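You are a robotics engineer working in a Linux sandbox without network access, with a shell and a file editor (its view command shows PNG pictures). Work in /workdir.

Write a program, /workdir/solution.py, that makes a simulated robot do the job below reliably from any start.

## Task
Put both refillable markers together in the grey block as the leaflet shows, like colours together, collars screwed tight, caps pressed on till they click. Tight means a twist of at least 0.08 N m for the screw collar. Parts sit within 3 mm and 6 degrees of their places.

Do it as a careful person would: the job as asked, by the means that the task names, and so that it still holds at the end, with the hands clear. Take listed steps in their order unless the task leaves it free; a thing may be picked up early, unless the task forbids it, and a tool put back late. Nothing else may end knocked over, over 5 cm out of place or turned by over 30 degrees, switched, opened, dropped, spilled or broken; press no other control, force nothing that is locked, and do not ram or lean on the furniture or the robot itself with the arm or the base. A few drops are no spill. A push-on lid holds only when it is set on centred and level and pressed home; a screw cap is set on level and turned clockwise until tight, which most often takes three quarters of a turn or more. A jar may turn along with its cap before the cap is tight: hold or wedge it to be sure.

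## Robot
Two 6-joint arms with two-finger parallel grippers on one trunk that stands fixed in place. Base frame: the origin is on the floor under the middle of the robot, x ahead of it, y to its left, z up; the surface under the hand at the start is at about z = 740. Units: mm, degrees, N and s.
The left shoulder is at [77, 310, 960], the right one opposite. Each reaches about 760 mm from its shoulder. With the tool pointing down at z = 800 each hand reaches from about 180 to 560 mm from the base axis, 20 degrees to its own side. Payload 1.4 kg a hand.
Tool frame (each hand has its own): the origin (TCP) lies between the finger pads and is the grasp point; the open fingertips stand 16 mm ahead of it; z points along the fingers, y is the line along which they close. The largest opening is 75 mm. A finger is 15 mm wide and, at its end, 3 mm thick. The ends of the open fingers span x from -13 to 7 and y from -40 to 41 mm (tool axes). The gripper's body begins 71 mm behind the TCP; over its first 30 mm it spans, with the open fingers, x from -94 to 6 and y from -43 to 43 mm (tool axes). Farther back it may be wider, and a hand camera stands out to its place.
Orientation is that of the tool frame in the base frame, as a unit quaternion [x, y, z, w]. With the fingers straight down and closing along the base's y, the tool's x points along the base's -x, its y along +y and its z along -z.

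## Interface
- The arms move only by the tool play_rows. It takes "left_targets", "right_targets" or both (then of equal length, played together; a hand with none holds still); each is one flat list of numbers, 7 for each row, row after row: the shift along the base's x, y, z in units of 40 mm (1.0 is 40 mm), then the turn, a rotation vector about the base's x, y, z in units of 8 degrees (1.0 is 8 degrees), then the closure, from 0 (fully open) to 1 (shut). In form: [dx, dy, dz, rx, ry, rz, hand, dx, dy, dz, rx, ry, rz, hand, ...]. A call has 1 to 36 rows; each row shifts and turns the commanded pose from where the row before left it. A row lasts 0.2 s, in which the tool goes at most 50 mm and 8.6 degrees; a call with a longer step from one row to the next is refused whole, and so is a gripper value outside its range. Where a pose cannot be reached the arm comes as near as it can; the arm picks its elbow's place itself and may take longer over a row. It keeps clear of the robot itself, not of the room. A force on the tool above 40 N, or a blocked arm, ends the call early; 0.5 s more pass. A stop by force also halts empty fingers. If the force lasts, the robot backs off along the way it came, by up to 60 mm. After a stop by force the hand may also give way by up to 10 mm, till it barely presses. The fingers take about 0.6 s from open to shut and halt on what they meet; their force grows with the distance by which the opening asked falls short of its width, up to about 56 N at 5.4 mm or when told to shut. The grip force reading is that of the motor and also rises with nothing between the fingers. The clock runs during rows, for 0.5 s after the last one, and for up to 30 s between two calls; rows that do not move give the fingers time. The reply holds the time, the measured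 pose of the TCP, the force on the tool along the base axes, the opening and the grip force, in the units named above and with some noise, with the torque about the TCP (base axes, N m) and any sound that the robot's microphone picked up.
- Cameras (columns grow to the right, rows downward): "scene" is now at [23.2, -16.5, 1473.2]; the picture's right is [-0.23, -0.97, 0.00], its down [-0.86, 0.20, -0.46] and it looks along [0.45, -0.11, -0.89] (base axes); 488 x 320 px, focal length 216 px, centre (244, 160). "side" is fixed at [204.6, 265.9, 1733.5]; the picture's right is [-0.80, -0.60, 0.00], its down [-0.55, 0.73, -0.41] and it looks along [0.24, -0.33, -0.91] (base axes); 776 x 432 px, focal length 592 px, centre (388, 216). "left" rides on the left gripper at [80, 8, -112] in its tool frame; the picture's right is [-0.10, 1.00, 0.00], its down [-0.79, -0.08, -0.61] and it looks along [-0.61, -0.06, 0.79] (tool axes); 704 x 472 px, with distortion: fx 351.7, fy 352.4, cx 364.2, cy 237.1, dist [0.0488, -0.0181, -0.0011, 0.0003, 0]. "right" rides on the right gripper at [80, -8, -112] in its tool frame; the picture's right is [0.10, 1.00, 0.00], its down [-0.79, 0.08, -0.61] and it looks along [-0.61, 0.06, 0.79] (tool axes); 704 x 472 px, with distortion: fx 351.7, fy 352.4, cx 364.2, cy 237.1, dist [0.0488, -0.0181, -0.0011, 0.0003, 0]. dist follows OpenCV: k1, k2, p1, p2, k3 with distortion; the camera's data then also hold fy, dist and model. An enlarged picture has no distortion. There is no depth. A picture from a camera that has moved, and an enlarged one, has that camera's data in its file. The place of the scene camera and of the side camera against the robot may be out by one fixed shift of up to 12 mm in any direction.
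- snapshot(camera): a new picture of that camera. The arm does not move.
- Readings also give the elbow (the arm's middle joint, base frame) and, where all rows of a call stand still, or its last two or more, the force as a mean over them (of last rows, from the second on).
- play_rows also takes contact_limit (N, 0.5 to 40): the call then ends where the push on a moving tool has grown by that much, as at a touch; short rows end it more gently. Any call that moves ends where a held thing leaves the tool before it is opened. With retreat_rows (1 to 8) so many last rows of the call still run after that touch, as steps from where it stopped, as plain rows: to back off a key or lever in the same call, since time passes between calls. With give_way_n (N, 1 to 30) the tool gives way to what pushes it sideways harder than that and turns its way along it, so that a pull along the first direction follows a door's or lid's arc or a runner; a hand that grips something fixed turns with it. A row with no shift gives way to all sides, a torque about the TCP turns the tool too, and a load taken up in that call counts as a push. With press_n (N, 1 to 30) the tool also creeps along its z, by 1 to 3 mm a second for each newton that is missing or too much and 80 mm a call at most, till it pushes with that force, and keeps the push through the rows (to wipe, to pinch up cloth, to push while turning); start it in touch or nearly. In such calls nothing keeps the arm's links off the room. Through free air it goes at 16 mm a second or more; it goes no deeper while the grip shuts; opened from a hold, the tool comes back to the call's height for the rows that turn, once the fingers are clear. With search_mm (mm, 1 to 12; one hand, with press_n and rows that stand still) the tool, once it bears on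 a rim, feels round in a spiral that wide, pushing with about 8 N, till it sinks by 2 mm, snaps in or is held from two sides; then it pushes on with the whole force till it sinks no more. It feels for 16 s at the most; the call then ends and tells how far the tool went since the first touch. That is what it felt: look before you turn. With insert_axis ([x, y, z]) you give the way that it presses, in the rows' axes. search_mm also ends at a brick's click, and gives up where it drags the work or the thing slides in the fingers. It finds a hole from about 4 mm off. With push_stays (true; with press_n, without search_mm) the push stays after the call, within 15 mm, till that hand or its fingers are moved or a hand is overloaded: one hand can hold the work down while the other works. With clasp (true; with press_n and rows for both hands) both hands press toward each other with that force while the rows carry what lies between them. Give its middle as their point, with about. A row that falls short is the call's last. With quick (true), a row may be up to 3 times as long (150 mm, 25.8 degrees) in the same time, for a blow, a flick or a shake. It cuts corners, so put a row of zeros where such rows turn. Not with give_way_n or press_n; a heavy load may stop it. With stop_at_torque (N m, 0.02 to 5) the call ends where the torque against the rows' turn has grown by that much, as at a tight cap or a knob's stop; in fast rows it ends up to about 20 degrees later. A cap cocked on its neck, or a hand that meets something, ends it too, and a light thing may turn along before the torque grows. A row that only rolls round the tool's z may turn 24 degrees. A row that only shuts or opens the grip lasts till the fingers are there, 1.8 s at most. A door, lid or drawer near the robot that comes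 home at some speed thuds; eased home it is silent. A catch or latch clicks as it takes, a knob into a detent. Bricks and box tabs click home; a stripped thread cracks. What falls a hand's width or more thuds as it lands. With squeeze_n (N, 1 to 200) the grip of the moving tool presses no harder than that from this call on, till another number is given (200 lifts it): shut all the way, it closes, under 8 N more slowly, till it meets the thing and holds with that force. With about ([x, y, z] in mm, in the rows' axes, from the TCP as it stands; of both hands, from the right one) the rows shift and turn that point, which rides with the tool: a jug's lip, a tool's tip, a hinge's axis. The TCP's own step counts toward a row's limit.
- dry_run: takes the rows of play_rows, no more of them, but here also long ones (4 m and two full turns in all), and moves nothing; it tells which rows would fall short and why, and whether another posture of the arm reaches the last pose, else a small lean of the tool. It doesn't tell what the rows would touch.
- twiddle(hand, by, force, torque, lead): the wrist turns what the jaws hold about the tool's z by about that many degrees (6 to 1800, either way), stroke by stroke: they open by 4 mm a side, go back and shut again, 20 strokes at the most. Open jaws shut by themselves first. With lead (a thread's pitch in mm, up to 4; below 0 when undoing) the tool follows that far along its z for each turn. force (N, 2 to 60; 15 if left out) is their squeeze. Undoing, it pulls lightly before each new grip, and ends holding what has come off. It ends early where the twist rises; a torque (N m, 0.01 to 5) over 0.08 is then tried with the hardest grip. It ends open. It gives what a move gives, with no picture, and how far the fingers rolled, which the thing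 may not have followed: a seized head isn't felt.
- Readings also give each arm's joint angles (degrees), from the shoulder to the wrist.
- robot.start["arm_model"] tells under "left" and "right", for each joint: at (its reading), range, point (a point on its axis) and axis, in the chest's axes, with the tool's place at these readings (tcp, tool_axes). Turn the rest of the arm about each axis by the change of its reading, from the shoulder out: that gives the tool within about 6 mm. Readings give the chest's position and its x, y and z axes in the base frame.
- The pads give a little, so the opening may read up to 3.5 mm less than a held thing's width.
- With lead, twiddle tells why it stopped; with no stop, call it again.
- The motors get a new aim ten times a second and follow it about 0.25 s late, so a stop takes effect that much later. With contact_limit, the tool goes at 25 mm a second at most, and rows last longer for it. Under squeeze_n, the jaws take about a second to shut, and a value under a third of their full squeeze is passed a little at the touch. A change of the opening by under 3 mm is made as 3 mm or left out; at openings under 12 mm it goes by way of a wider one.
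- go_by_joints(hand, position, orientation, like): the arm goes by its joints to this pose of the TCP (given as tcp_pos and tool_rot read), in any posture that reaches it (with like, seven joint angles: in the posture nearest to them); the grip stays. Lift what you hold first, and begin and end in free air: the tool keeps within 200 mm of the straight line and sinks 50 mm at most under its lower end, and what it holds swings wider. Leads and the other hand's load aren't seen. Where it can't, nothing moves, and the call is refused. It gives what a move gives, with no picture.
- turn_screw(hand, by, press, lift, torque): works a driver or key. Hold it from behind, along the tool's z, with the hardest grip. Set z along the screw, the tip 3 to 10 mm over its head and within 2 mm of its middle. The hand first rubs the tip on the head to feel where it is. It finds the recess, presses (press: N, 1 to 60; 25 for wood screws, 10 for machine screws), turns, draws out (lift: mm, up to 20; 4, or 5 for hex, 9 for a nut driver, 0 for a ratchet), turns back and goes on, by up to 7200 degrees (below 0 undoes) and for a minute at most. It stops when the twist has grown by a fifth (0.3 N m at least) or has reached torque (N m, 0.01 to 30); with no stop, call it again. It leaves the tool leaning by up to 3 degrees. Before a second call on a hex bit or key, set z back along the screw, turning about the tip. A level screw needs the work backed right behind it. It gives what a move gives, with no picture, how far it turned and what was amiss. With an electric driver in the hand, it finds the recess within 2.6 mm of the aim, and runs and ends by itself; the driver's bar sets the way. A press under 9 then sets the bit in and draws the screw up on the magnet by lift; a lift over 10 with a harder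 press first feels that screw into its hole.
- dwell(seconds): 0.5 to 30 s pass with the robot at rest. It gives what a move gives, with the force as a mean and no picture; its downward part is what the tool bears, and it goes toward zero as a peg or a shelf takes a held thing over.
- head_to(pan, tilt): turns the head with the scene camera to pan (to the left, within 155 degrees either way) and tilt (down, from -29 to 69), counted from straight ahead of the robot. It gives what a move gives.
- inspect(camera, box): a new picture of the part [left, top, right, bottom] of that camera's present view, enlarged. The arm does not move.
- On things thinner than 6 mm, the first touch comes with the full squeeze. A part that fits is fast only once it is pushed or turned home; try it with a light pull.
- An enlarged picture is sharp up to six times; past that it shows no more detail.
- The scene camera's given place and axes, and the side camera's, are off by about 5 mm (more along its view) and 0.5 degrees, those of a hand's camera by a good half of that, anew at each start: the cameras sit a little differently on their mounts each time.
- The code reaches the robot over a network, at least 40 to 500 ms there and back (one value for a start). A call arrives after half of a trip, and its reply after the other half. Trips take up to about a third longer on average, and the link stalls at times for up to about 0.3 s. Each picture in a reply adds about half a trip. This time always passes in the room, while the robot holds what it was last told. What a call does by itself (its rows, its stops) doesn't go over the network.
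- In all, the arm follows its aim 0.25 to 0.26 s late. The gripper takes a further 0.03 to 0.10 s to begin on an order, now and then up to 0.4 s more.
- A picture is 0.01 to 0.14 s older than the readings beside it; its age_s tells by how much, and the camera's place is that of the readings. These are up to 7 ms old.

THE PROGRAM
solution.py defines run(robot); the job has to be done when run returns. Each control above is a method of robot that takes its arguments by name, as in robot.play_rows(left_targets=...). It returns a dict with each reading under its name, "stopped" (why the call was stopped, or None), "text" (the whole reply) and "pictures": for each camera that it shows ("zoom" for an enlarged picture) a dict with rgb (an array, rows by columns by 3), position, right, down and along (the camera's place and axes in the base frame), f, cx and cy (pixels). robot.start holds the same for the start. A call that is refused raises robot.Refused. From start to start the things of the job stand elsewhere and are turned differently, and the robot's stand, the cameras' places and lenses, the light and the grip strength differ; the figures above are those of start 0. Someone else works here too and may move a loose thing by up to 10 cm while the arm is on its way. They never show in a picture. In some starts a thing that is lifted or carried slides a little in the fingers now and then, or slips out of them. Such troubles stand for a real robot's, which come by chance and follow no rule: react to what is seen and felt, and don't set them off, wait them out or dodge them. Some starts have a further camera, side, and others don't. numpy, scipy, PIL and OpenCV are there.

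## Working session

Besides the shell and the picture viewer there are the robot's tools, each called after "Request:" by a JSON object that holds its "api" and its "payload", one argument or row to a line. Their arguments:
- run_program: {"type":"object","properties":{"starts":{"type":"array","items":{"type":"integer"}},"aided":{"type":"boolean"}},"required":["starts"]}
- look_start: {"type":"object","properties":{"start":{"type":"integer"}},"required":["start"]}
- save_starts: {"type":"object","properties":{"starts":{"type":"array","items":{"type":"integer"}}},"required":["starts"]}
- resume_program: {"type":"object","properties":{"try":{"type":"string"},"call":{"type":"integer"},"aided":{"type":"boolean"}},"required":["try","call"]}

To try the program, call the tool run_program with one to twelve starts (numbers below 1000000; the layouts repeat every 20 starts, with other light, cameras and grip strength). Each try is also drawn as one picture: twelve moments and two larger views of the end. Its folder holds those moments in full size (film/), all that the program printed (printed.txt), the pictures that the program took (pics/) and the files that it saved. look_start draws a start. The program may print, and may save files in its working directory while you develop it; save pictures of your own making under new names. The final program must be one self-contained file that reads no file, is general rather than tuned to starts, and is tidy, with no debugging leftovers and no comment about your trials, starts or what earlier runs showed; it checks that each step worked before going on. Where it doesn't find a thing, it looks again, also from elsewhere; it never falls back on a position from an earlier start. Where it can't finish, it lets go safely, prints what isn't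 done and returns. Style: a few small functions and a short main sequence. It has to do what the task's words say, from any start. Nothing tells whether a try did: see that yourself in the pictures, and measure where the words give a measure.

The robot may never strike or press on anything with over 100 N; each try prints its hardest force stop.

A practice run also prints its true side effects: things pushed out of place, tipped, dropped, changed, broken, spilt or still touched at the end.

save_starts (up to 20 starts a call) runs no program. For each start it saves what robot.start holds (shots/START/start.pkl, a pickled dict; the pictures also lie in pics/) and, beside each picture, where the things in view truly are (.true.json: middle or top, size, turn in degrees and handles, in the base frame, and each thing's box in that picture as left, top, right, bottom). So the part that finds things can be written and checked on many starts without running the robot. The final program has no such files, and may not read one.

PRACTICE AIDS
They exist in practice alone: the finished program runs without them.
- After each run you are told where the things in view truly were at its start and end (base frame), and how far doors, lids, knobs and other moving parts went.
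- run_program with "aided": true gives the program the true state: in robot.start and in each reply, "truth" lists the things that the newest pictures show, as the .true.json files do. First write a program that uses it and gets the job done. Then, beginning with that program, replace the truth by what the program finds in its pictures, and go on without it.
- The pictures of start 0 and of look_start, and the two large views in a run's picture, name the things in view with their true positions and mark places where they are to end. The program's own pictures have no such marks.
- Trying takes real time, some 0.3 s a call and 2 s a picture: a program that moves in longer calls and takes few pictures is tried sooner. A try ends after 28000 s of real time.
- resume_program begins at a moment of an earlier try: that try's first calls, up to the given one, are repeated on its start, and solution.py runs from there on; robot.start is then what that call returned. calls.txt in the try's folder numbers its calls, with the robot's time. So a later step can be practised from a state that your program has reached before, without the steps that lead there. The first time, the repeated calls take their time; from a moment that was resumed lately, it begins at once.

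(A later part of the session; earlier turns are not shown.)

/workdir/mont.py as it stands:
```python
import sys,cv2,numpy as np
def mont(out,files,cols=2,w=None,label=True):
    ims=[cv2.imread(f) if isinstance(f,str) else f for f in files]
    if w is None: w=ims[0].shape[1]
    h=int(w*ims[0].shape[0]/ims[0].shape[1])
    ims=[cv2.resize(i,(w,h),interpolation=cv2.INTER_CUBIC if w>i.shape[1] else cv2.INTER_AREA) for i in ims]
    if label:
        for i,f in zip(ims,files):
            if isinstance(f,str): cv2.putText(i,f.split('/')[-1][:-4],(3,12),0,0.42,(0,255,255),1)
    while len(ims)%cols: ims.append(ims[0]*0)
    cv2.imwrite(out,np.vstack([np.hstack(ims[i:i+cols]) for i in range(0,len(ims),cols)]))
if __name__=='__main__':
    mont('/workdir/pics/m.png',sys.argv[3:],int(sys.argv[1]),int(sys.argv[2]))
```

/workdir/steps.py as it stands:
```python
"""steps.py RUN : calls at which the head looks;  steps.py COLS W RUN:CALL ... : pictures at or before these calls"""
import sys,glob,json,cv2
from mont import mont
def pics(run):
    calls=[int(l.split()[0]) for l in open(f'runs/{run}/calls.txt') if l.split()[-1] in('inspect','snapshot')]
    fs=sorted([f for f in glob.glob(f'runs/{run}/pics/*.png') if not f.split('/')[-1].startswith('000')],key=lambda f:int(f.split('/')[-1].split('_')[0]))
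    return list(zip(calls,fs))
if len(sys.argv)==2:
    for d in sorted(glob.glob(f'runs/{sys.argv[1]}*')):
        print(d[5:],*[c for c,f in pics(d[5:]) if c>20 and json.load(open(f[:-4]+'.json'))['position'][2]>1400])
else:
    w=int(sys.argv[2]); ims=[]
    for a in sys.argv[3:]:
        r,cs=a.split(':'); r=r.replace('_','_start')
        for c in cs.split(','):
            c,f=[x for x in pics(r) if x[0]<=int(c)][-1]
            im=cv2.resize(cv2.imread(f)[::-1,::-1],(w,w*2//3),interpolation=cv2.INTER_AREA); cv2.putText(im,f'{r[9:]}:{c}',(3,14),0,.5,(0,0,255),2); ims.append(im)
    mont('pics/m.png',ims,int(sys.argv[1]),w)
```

```bash
cd /workdir && sed -n 690,1204p solution.py
```

```text
            met = point + ray * (self.board.pose[2, 3] + height - point[2]) / ray[2]
            if all(abs(apply(inv(self.board.pose), met)[:2]) < half):
                return met

    def spot(self, view, part, area):
        """Search an area for a loose part, standing or else lying. Tells whether it is there."""
        solids, colour, heights, plain, least = LOOKS[part.noun]
        others = [Thing(other.solids, other.pose, 10) if other.noun == part.noun else other
                  for other in self.things(but=part)[1:]]
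        clues = colour or part.colour, heights, others + part.missed_at
        standing = [spin(yaw) for yaw in range(-40, 50, 10)] if part.twist else [up(3 * (part.noun == "ball"))]
        score, pose = search(view, solids, area, (130, 170), 1.5, standing, *clues)
        finds = [(score - min(plain, least), pose)]
        if (score < plain or part.handled) and part.noun != "ball":
            lying = [spin(yaw) @ part.resting(part.flat) for yaw in range(0, 360, 10)]
            score, pose = search(view, solids, area, (130, 170), 1.5, lying, *clues)
            finds.append((score - least, pose))
        margin, pose = best_of(finds)
        if margin > 0:
            foot = np.r_[apply(pose, (0, 0, part.kind.height / 2))[:2], area[2, 3]]
            part.pose = frame(self.ground(foot, foot - view.pose[:3, 3]) - foot) @ pose
        return margin > 0

    def find_parts(self, colour):
        """Look for a marker's loose parts from the head and from the hand, ever farther afield. Returns those not found."""
        arm = self.arms[colour]
        sought = [part for noun in LOOKS for part in self.parts if part.name == f"{colour} {noun}" and not part.placed]
        for y, x, look in product((170, -170, 260), (0, -240), (self.look, arm.look)):
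            if sought:
                area = self.board.pose @ frame((x, y * arm.sign, 0))
                view = look(around(area, 140, 0, 80))
                sought = [part for part in sought if not self.spot(view, part, area)]
        return sought

    def sight(self, arm, doubts=(1, 6, 10)):
        """Let the arm learn where it is from how its camera sees block and board, searching ever wider."""
        view, best = arm.look(), 0
        scene = [Thing(thing.solids, thing.pose, 2.5) for thing in (self.board, *self.things(but=arm.load))]
        hand = arm.fingers() + [arm.load] * bool(arm.load)
        for doubt in doubts:
            hiding = scene + [Thing(thing.solids, view.pose @ inv(arm.camera.pose) @ thing.pose, 1) for thing in hand]
            match, poses = fit(view, scene[:2], hiding, self.block.pose, [2 + doubt] * 3 + [.6 + doubt / 6] * 3, doubt > 1)
            if match > best + .03:
                best, view.pose = match, self.board.pose @ inv(poses[0]) @ view.pose
            if best > .9:
                break
        return best > .78 and arm.learn(view, *view.outline(scene[:2], hiding)[::2])

    def measure(self, arm, view, things, pivot, spread, squash=0, least=GOOD):
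        standing = [part for part in self.parts if part in things and not (part.placed or part is arm.load or part.lies())]
        racks = [Thing(RACK_HOLE, part.pose, .7) for part in standing if part.noun in ("valve", "nib")]
        return refine(view, things, self.things() + racks + arm.fingers(), pivot, spread, squash, least) > least


def see_loose(bench, arm, part, margin):
    """Measure a loose part. One that is astray has just been made out, and may show too little from here."""
    view = arm.look(part.surround(margin))
    pivot, spread = part.pose @ up(part.kind.hold), [4, 5, 5, 6, 1.5, 0] if part.lies() else [5, 5, 4, 1.5, 1.5, part.twist]
    in_cup = part.noun == "ball" and bench.measure(arm, view, [part, Thing(BALL_CUP, part.pose)], pivot, spread, least=.68)
    seen = in_cup or bench.measure(arm, view, [part], pivot, spread)
    if not (seen or part.astray()):
        part.lose()
    if not part.lies():
        level([part], part.kind.hold)


def see_held(bench, arm, view):
    """Measure how the load sits in the fingers. Soft or lying parts show too faintly there to be missed by sight."""
    part, soft = arm.load, arm.load.kind.squash
    spread = [1, 1, 1 if part.noun == "ring" else 4, 2, 6, 0] if soft else [4, 1, 4, 2, 8, part.twist]
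    if part.noun != "ball":
        seen = bench.measure(arm, view, [part], arm.pose @ up(4), spread, soft, .9 if part.noun == "nib" else GOOD)
        if not (seen or soft or part.lies()):
            raise Trouble(f"the {part.name} is not to be seen in the fingers")
    arm.hold = inv(arm.pose) @ part.pose


def see_joint(bench, arm, part):
    """Measure a part and its marker in one picture. Returns the height of the part's foot in the marker."""
    below = bench.marker(part.colour, but=part)
    if not below:
        bench.sight(arm)
    mouth = bench.seat(part) @ up(min(84, part.kind.mouth))
    view = arm.look(np.vstack([around(mouth, 26, -45, 0), part.surround(8)]))
    if part is arm.load:
        see_held(bench, arm, view)
    if below and not bench.measure(arm, view, bench.marker(part.colour), mouth, [4, 4, 3, 1.5, 1.5, 0, 3 * part.placed]):
        raise Trouble(f"the {part.colour} marker is not where it was")
    spread = [.5, .5, 2, 2, 2, 0] if below else [4, 4, .3, 1, 1, part.twist]
    if part.placed and not bench.measure(arm, view, [part], part.pose @ up(part.kind.height / 2), spread):
        raise Trouble(f"the {part.name} is not in its seat")
    if below:
        level(bench.marker(part.colour), 84)
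    return (inv(bench.seat(part)) @ part.pose)[2, 3]


# ---------------------------------------------------------------- handling

TURNS = (0, -20, 20, -40, 40, -60, 60)
NEAR_SPOT, FAR_SPOT = (-218, 275), (-190, 60)
OWN_FRONT = 180


def travel(bench, arm, goal):
    """Rise over all that is near the way and go to above the goal. Up there the fingers cannot lean back as far."""
    beyond = max(arm.pose[0, 3], goal[0, 3]) + 105
    tops = [part.surround(0)[:, 2].max() for part in bench.things(but=arm.load)[1:] if part.pose[0, 3] < beyond]
    height = max([TABLE_Z + 50, *tops]) + 15 + (arm.pose[2, 3] - arm.load.surround(0)[:, 2].min() if arm.load else 0)
    for pose in (arm.pose, goal):
        rise, leans_back = max(0, height - pose[2, 3]), (pose @ TOOL)[0, 2] < -.3
        arm.fly(moved(pose, rise * np.array([0, 0, 1, 0, -.2 * leans_back, 0])))


def rest(bench, arm):
    travel(bench, arm, frame((330, 330 * arm.sign, TABLE_Z + 200)))


def find_fingers(arm):
    """Measure where the fingers are against the hand's camera, over one background after another."""
    best = GOOD
    for place in ((280, 200, 110), (340, 130, 110), (330, 300, 150)):
        arm.fly(frame(np.multiply(place, (1, arm.sign, 1)) + (0, 0, TABLE_Z), (0, 30, 0)))
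        view = arm.look(apply(arm.pose @ TOOL, list(product((-25, 15), (-52, 52), (-10, 22)))))
        tips, shanks = arm.fingers()
        for _ in range(3):
            match = refine(view, [tips], [shanks], tips.pose, [4, 4, 4, .3, .3, .3])
            shanks.pose = tips.pose
        if match > best:
            best, arm.jaws = match, arm.jaws @ inv(arm.pose @ TOOL) @ tips.pose
            arm.note(arm.tool)
        if best > .8:
            return


def calibrate(bench, arm):
    find_fingers(arm)
    arm.closure, seen = .8, 0
    for x, y, z, pitch in ((-65, 80, 135, 17), (-40, 90, 110, 0), (-130, 90, 110, 0), (-130, 90, 40, 0)):
        arm.fly(arm.facing(bench.block.pose @ frame((x, y * arm.sign, z))) @ frame(turn=(0, pitch, 0)))
        seen += bench.sight(arm, (10, 25, 10, 20, 5)) and bench.sight(arm)
    rest(bench, arm)
    if seen < 2:
        raise Trouble(f"the {arm.side} hand's camera does not find the block")


def clashes(bench, arm, part, hand):
    """How much is in the way of the gripper, the camera and its view of a part, or has been at a pose like this."""
    eye = arm.eye(hand)
    gripper = [apply(hand @ TOOL, gripper_points(part.kind.width + spare)) for spare in (0, 16)]
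    points = np.vstack([*gripper, eye + list(product((-20, 0, 20), repeat=3))])
    others, middle = bench.obstacles(part), part.middle()
    touches = sum(thing.hides(points, eye - 1e4 * DOWN, 1.5).sum() for thing in others)
    touches += sum(points[:, 2] < bench.ground(middle, DOWN)[2] - 2)
    hidden = eye[0] < OWN_FRONT or any(thing.hides([middle], eye, 5) for thing in bench.things(but=part))
    return 10 * np.sqrt(touches) + 25 * hidden + 50 * sum(norm(gap(hand, failed)) < 15 for failed in part.failed)


def choose(bench, arm, part, options):
    """The least awkward and least hindered of some poses of the hand that is in reach."""
    for _, hand in sorted(options, key=lambda option: option[0] + clashes(bench, arm, part, option[1])):
        if arm.reaches(hand) and arm.reaches(up(30) @ hand):
            return hand
    part.lose("is out of reach")


def usual_grasp(arm, part):
    return arm.facing(part.pose) @ up(part.kind.hold)


def grasps(bench, arm, part):
    """Poses of the hand for taking a part across its axis, each with how awkward it is for what follows."""
    usual, seat, height = usual_grasp(arm, part), bench.seat(part), part.kind.height
    askew = (yaw_of(inv(usual) @ part.pose @ inv(seat) @ arm.facing(seat)) + 45) % 90 - 45 if part.twist else 0
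    for turn in () if part.lies() else TURNS:
        yield abs(turn) / 100, usual @ spin(askew - np.clip(askew, -22, 22) + turn)
    best = min(max(22, part.kind.hold + 3.5), height - 5)
    for along, lean, side, flip in product({best, 5, height - 5}, (-30, 0, 15, 30, 45), (0, -18, 18, -35, 35), (1, -1)):
        z = (usual @ frame(turn=(side, -lean, 0)))[:3, :3] @ DOWN
        y = flip * np.cross(z, part.pose[:3, 2])
        if norm(y) > .2:
            pads = part.pose @ up(along)
            pads[:3, :3] = np.transpose([np.cross(y, z) / norm(y), y / norm(y), z])
            hand = pads @ frame((-2, 0, part.radius / 4 - 14)) @ inv(TOOL)
            slant, turn = slant_of(inv(hand) @ part.pose), abs(yaw_of(inv(usual) @ hand))
            if turn < 115 and -173 < slant < 107:
                yield 20 + abs(slant) / 6 + turn / 20 + abs(side) / 6 + 10 * (along != best), hand


def lookouts(arm, area, line):
    """Poses of the hand for looking at a place, each with how nearly it looks along this line."""
    for turn, (x, pitch) in product(TURNS, ((-10, 17), (10, 32), (-70, 0))):
        hand = arm.facing(area) @ spin(turn) @ frame((x, 0, 70), (0, pitch, 0))
        ray = arm.eye(hand) - area[:3, 3]
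        yield 40 * (ray @ line / norm(ray) / norm(line)) ** 2 + abs(turn) / 8 + abs(pitch - 17) / 10, hand


def guesses(view, part, area, tilts):
    """The likeliest poses of a part near a place, at each of these tilts."""
    solids, colour, *_ = LOOKS[part.noun]
    for tilt in tilts:
        for yaws in np.arange(0, 360, 12).reshape(6 if tilt == part.flat or part.twist and not tilt else 1, -1):
            postures = [spin(yaw) @ part.resting(tilt) for yaw in yaws]
            score, pose = best_of(search(view, solids, area, (25, 25), 1, postures, colour or part.colour, [height])
                                  for height in np.multiply((.15, .9), part.kind.height))
            if score:
                yield pose


def confirm(bench, part, pose, views, freedom):
    """Fit a guess in the view that it came from and then in another. Returns how well it matches, and its pose."""
    guess, others, score = Thing(part.solids, pose), bench.obstacles(part), 0
    for view, weight in zip(views, (.65, .35)):
        spread = [5, 5, 5, 6 if 10 < tilt_of(pose) < 170 else freedom, freedom, part.twist]
        match = refine(view, [guess], others, guess.pose @ up(part.kind.height / 2), spread)
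        score += weight * match
        if match < GOOD:
            break
    return score - freedom / 40, guess.pose


def make_out(bench, arm, part):
    """See from two sides how a part stands or lies. Only a poor match suggests that it leans on something."""
    area = bench.seat(part) @ up(part.kind.mouth - 8) if bench.over_seat(part) else frame(bench.ground(part.middle(), DOWN))
    line, stands, wide, close, finds = part.pose[:3, 2], [], [], [], []
    for _ in range(2):
        stands.append(choose(bench, arm, part, lookouts(arm, area, line)))
        travel(bench, arm, stands[-1])
        bench.sight(arm)
        wide.append(arm.look())
        close.append(arm.look(around(area, part.kind.height / 2 + 22, 0, part.kind.height + 10)))
        line = arm.eye(arm.pose) - area[:3, 3]
    for tilts, freedom in (((0, part.flat, 180), 1.5), (range(15, 180, 15), 6)):
        if best_of(finds)[0] < .75:
            finds += [confirm(bench, part, pose, close[::order], freedom) for view, order in zip(wide, (1, -1))
                      for pose in guesses(view, part, area, [tilt for tilt in tilts if tilt <= 90 or part.noun != "ring"])]
    score, pose = best_of(finds)
    if score < .5:
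        part.failed += stands
        part.lose()
    part.pose = pose
    if not part.lies():
        level([part], part.kind.hold)


def hover(bench, arm, part, hand):
    arm.closure = 1 - (part.kind.width + 16) / 75
    travel(bench, arm, hand)
    bench.sight(arm)
    arm.settle(up(part.surround(0)[:, 2].max() + 14 - hand[2, 3]) @ hand, 20)


def reach_for(bench, arm, part, hand):
    """Bring the open fingers round a part, steering by the hand's camera."""
    grasp = inv(part.pose) @ hand
    hover(bench, arm, part, hand)
    ease = (2.5 if part.kind.width > 25 else 1) + 1.5 * part.lies()
    for attempt, slack in enumerate((.8, 1, 1.2, 1.5, 2.2, 3.5, 6)):
        if part.placed:
            see_joint(bench, arm, part)
        else:
            see_loose(bench, arm, part, 6 if attempt else 14)
        miss = (inv(arm.pose) @ part.pose @ grasp)[:3, 3]
        if all(abs(miss) < ease * slack * np.array([1, .8, .6])):
            return
        arm.settle(part.pose @ grasp)
    raise Trouble(f"the fingers do not get to the {part.name}")


def pick(bench, arm, part, hand):
    part.failed.append(hand)
    reach_for(bench, arm, part, hand)
    arm.grip(17.7 if part.noun == "ring" else 0, part.kind.squeeze)
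    if not arm.holds(part) or arm.read("opening") > (2 * part.radius if part.lies() else part.kind.width) + 1.5:
        raise Trouble(f"the {part.name} was not caught properly")
    arm.load, arm.hold = part, inv(arm.pose) @ part.pose
    part.placed, part.missed_at, part.failed = False, [], []
    arm.hold[1, 3] -= apply(arm.hold, (0, 0, part.kind.hold))[1]
    arm.go(up(15) @ arm.pose, 4)
    see_held(bench, arm, arm.look(part.surround(12)))


def release(bench, arm):
    """Open the fingers. Over its marker the load should end in its seat, elsewhere on what is below."""
    part, arm.load = arm.load, None
    arm.grip(part.kind.width + 16)
    part.placed, part.handled = bench.over_seat(part), True
    if part.placed:
        part.pose = bench.seat(part) @ up(16 if part.noun == "ball" else part.kind.seat)
    else:
        part.pose[2, 3] = bench.ground(part.pose[:3, 3], DOWN)[2]


def set_down(bench, arm):
    """Put the load on the bare table: upright if the hand can lean far enough, else along the arm's reach."""
    part, slant = arm.load, slant_of(arm.hold)
    tilt = slant - np.clip(slant, -72, 21) if -81 < slant < 31 else np.copysign(part.flat, slant)
    x, y = NEAR_SPOT if max(tilt, tilt - slant) > 35 else FAR_SPOT
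    goal = arm.facing(bench.board.pose @ frame((x, y * arm.sign, -BOARD_TOP))) @ part.resting(tilt)
    hand = goal @ inv(frame(arm.hold[:3, 3], (0, slant, 0)))
    travel(bench, arm, hand)
    bench.sight(arm)
    arm.fly(up(25) @ hand)
    bench.sight(arm)
    arm.go(hand, 4)
    release(bench, arm)


def locate(bench, part):
    """Look for a part: first where the hand has not missed it, then everywhere."""
    if part in bench.find_parts(part.colour) and part.missed_at:
        part.missed_at = []
        bench.find_parts(part.colour)
    if part.pose is None:
        raise Trouble(f"the {part.name} is not to be found")


def fetch(bench, arm, part):
    """Take up a part. One that has fallen over or is hemmed in is taken as it can be, put down better and taken again."""
    for _ in range(5):
        if part.astray():
            make_out(bench, arm, part)
        hand = choose(bench, arm, part, grasps(bench, arm, part))
        pick(bench, arm, part, hand)
        if tilt_of(hand) < 1 and not part.lies():
            return
        set_down(bench, arm)
    raise Trouble(f"the {part.name} does not stay upright")


# ---------------------------------------------------------------- putting together

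def hand_in_marker(bench, arm, place):
    """The pose of the hand that holds its load at that place in its marker, turned to suit the arm."""
    goal, step = bench.seat(arm.load) @ frame(place), 90 if arm.load.twist else .01
    turn = (yaw_of(arm.facing(goal)) - yaw_of(goal @ inv(arm.hold)) + 180) % 360 - 180
    return goal @ spin(step * round(turn / step)) @ inv(arm.hold)


def line_up(bench, arm, part, place):
    for attempt in range(8):
        arm.settle(hand_in_marker(bench, arm, place))
        see_joint(bench, arm, part)
        miss = gap(part.pose, hand_in_marker(bench, arm, place) @ arm.hold)
        if norm(miss[:2]) < (1.7 if part.noun in ("ball", "cap") else .55) + .12 * attempt and abs(miss[2:]).max() < 2.3:
            return True
    return False


def lower(bench, arm, part, aside):
    """Lower a lined-up part by stages, rubbing it in or easing it off where it catches. Tells whether it got to its seat."""
    kind, ways = part.kind, ((), RUB)
    for height in (*np.arange(kind.mouth - 4.5, kind.seat + 2, -10), kind.seat - 1):
        for way in ways:
            arm.settle(hand_in_marker(bench, arm, (*aside, height)), 2, way)
            if see_joint(bench, arm, part) < height + 3:
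                break
        else:
            return False
        aside, ways = -.6 * arm.pose[:2, 0], ((), HOP, RUB, HOP)
    return True


def insert(bench, arm, part):
    """Bring a held part into its marker. It is aimed a little short, since a hand that bears on a rim slides forward."""
    mouth = part.kind.mouth
    travel(bench, arm, hand_in_marker(bench, arm, (0, 0, mouth + 15)))
    bench.sight(arm)
    see_joint(bench, arm, part)
    arm.settle(hand_in_marker(bench, arm, (0, 0, mouth + 6)), 20)
    bench.sight(arm)
    see_joint(bench, arm, part)
    for short in (.3, 1, 0, 1.5, .6):
        aside = -short * arm.pose[:2, 0]
        if line_up(bench, arm, part, (*aside, mouth + 2.5)) and lower(bench, arm, part, aside):
            return
    raise Trouble(f"the {part.name} does not go in")


def screw(bench, arm, collar):
    """Turn the collar stroke by stroke, till it is down and twice running has not given way to 0.2 N m."""
    def hand(turn):
        return arm.facing(collar.pose @ up(collar.kind.hold)) @ spin(10 * arm.sign + turn)

    for turn in (-38, 38):
        arm.go(hand(turn), 6)
        bench.sight(arm)
        see_joint(bench, arm, collar)
    stops = 0
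    for _ in range(28):
        arm.go(hand(38), 6)
        arm.grip(0, 15)
        stopped = arm.follow([up(-1.5 - PITCH * a / 360) @ hand(38 - a) for a in np.linspace(0, 76, 14)], stop_at_torque=.2)
        stops = stops + 1 if "torque" in (stopped or "") else 0
        arm.grip(41)
        collar.pose = up(0 if stopped else -PITCH / 5) @ collar.pose
        if see_joint(bench, arm, collar) < SHOULDER + .5 * stops and stops >= 2:
            collar.pose = bench.seat(collar) @ up(SHOULDER)
            return
        if stops >= 4:
            break
    raise Trouble(f"the {collar.name} does not screw home")


def press(bench, arm, cap):
    """Push the cap down till it clicks, leaning back against the arm's drift."""
    arm.settle(usual_grasp(arm, cap))
    arm.grip(0, 35)
    home = aim = arm.pose
    for depth in range(4, 50, 4):
        if arm.clicked or arm.follow([aim @ frame((-.6 * depth, 0, -depth), (0, .2 * depth, 0))] * 2):
            break
        aim = moved(aim, gap(arm.pose, home) * (.6, .6, 0, .6, .6, 0))
    arm.follow([home @ up(-2)])
    arm.grip(cap.kind.width + 12)
    if not arm.clicked or see_joint(bench, arm, cap) > SHOULDER + 2:
        raise Trouble(f"the {cap.name} has not clicked home")


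def look_again(bench, arm, part):
    """Come back to a part that should be in its seat. A ball is out of sight there, so it must be nowhere else."""
    if part.noun == "ball":
        part.placed = False
        part.placed = part in bench.find_parts(part.colour)
        return
    hover(bench, arm, part, usual_grasp(arm, part))
    try:
        see_joint(bench, arm, part)
    except Trouble:
        part.placed = False
        fetch(bench, arm, part)
    if part.placed and part.noun in FASTEN:
        reach_for(bench, arm, part, usual_grasp(arm, part))


def add(bench, arm, part):
    """Add a part to its marker, from wherever it is now."""
    if part.placed:
        look_again(bench, arm, part)
    if not part.placed:
        if not arm.load:
            locate(bench, part)
            fetch(bench, arm, part)
        insert(bench, arm, part)
        release(bench, arm)
    if part.noun != "ball" and see_joint(bench, arm, part) > part.kind.seat + 2.5:
        pick(bench, arm, part, usual_grasp(arm, part))
        raise Trouble(f"the {part.name} sat too high")
    part.pose = upright(part.pose)
    if part.noun in FASTEN:
        FASTEN[part.noun](bench, arm, part)


FASTEN = {"collar": screw, "cap": press}


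def free_hand(bench, arm, part, keep):
    """Get the hand out of the way, empty unless it is to keep what it still holds."""
    arm.play([np.zeros(6)] * 3)
    if not arm.load:
        arm.grip(part.kind.width + 16)
    elif not arm.holds(part):
        release(bench, arm)
    elif keep and tilt_of(arm.hold) < 15:
        return
    else:
        set_down(bench, arm)
    rest(bench, arm)


def attempt(step, bench, *details):
    """Take a step and tell whether it worked."""
    try:
        step(bench, *details)
    except (Trouble, bench.robot.Refused) as trouble:
        print(f"Trouble: {trouble}")
        return False
    return True


def prepare(bench):
    for arm in bench.arms.values():
        rest(bench, arm)
    bench.find_board()
    for colour in POCKETS:
        bench.find_parts(colour)
    for arm in bench.arms.values():
        calibrate(bench, arm)


def next_part(bench):
    """The first part in the leaflet's order that is still to be added, unless its marker has been given up."""
    to_do = [part for part in bench.parts if not part.done]
    given_up = [part.colour for part in to_do if part.tries == TRIES]
    return next((part for part in to_do if part.colour not in given_up), None)


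def install(bench, part):
    """Try once to add a part. A collar that ends elsewhere may have dragged the ring off, so that is seen to again."""
    arm = bench.arms[part.colour]
    arm.clicked &= part.tries > 0
    part.tries += 1
    part.done, part.handled = attempt(add, bench, arm, part), True
    any(attempt(free_hand, bench, arm, part, part.tries % 2) for _ in range(3))
    if part.noun == "collar" and not (arm.load or part.pose is None or bench.over_seat(part)):
        ring = bench.marker(part.colour)[-1]
        ring.done, ring.tries = False, 0


def run(robot):
    bench = Bench(robot)
    if attempt(prepare, bench):
        while part := next_part(bench):
            install(bench, part)
    left = [part.name for part in bench.parts if not part.done]
    print("Not done: " + ", ".join(left) if left else "Both markers are put together.")
```

```bash
cd /workdir && python3 steps.py 4 400 044_172:324,331,336,380 044_174:284,291,296,342 044_167:505,528,534,583 044_167:726,735,748,882 && grep -c . runs/044_start170/calls.txt
```

```text
818
```

View /workdir/pics/m.png

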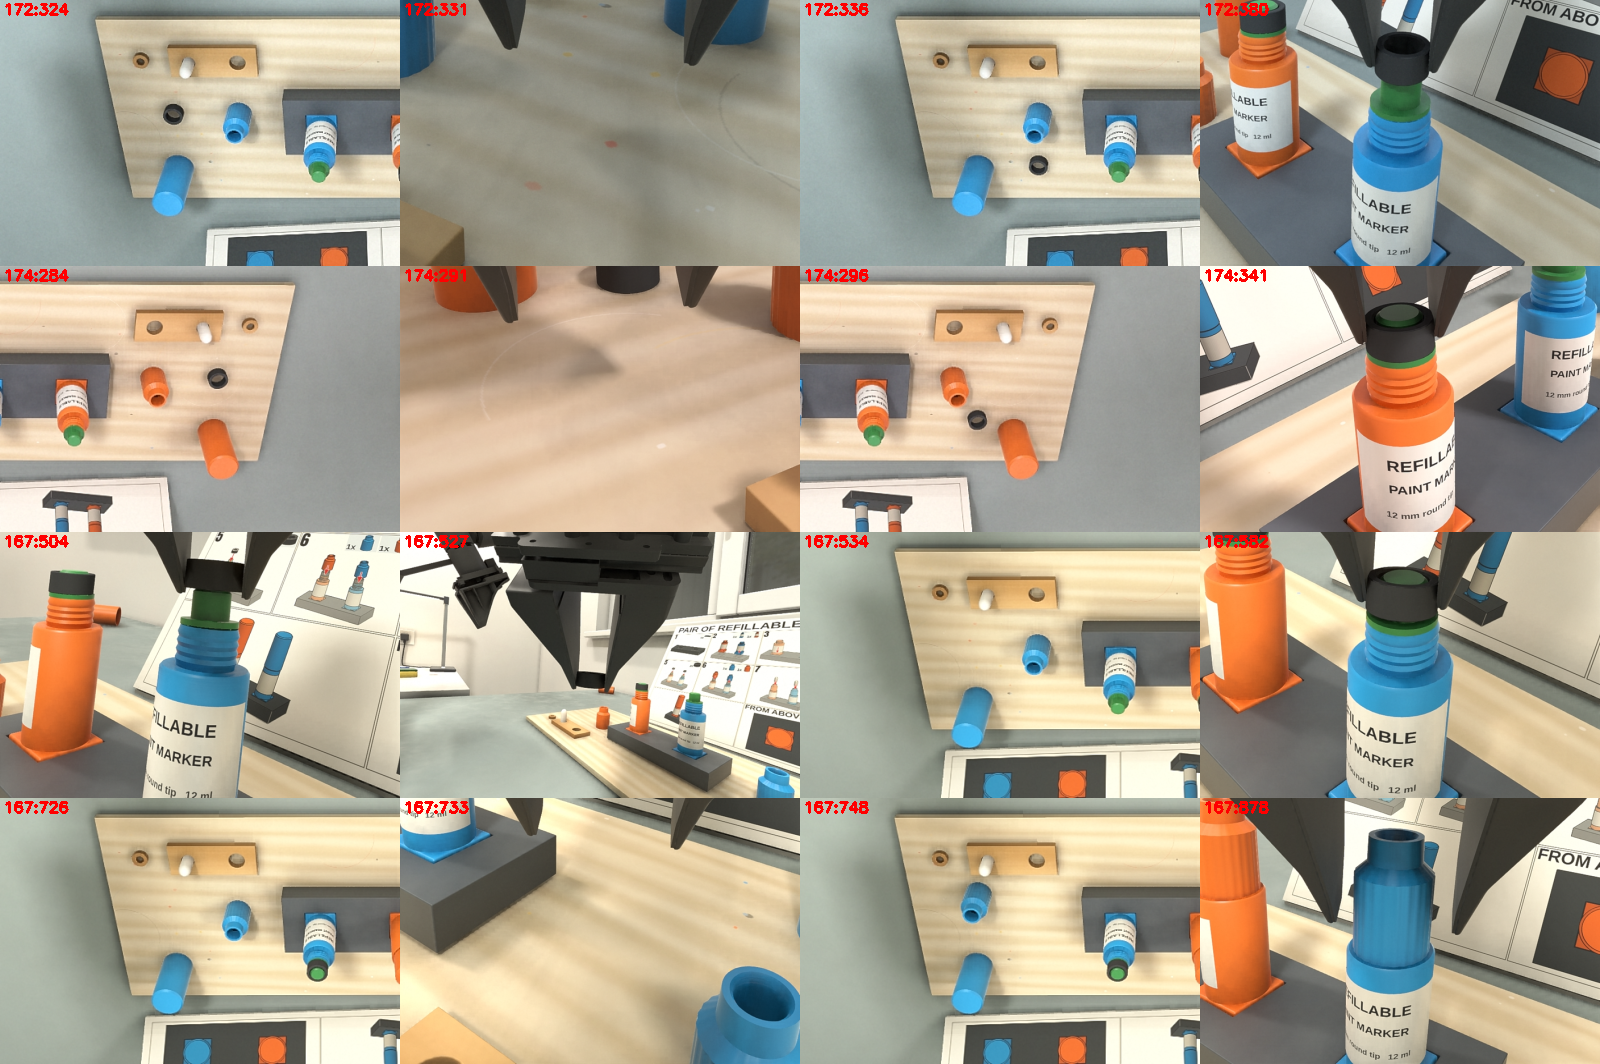

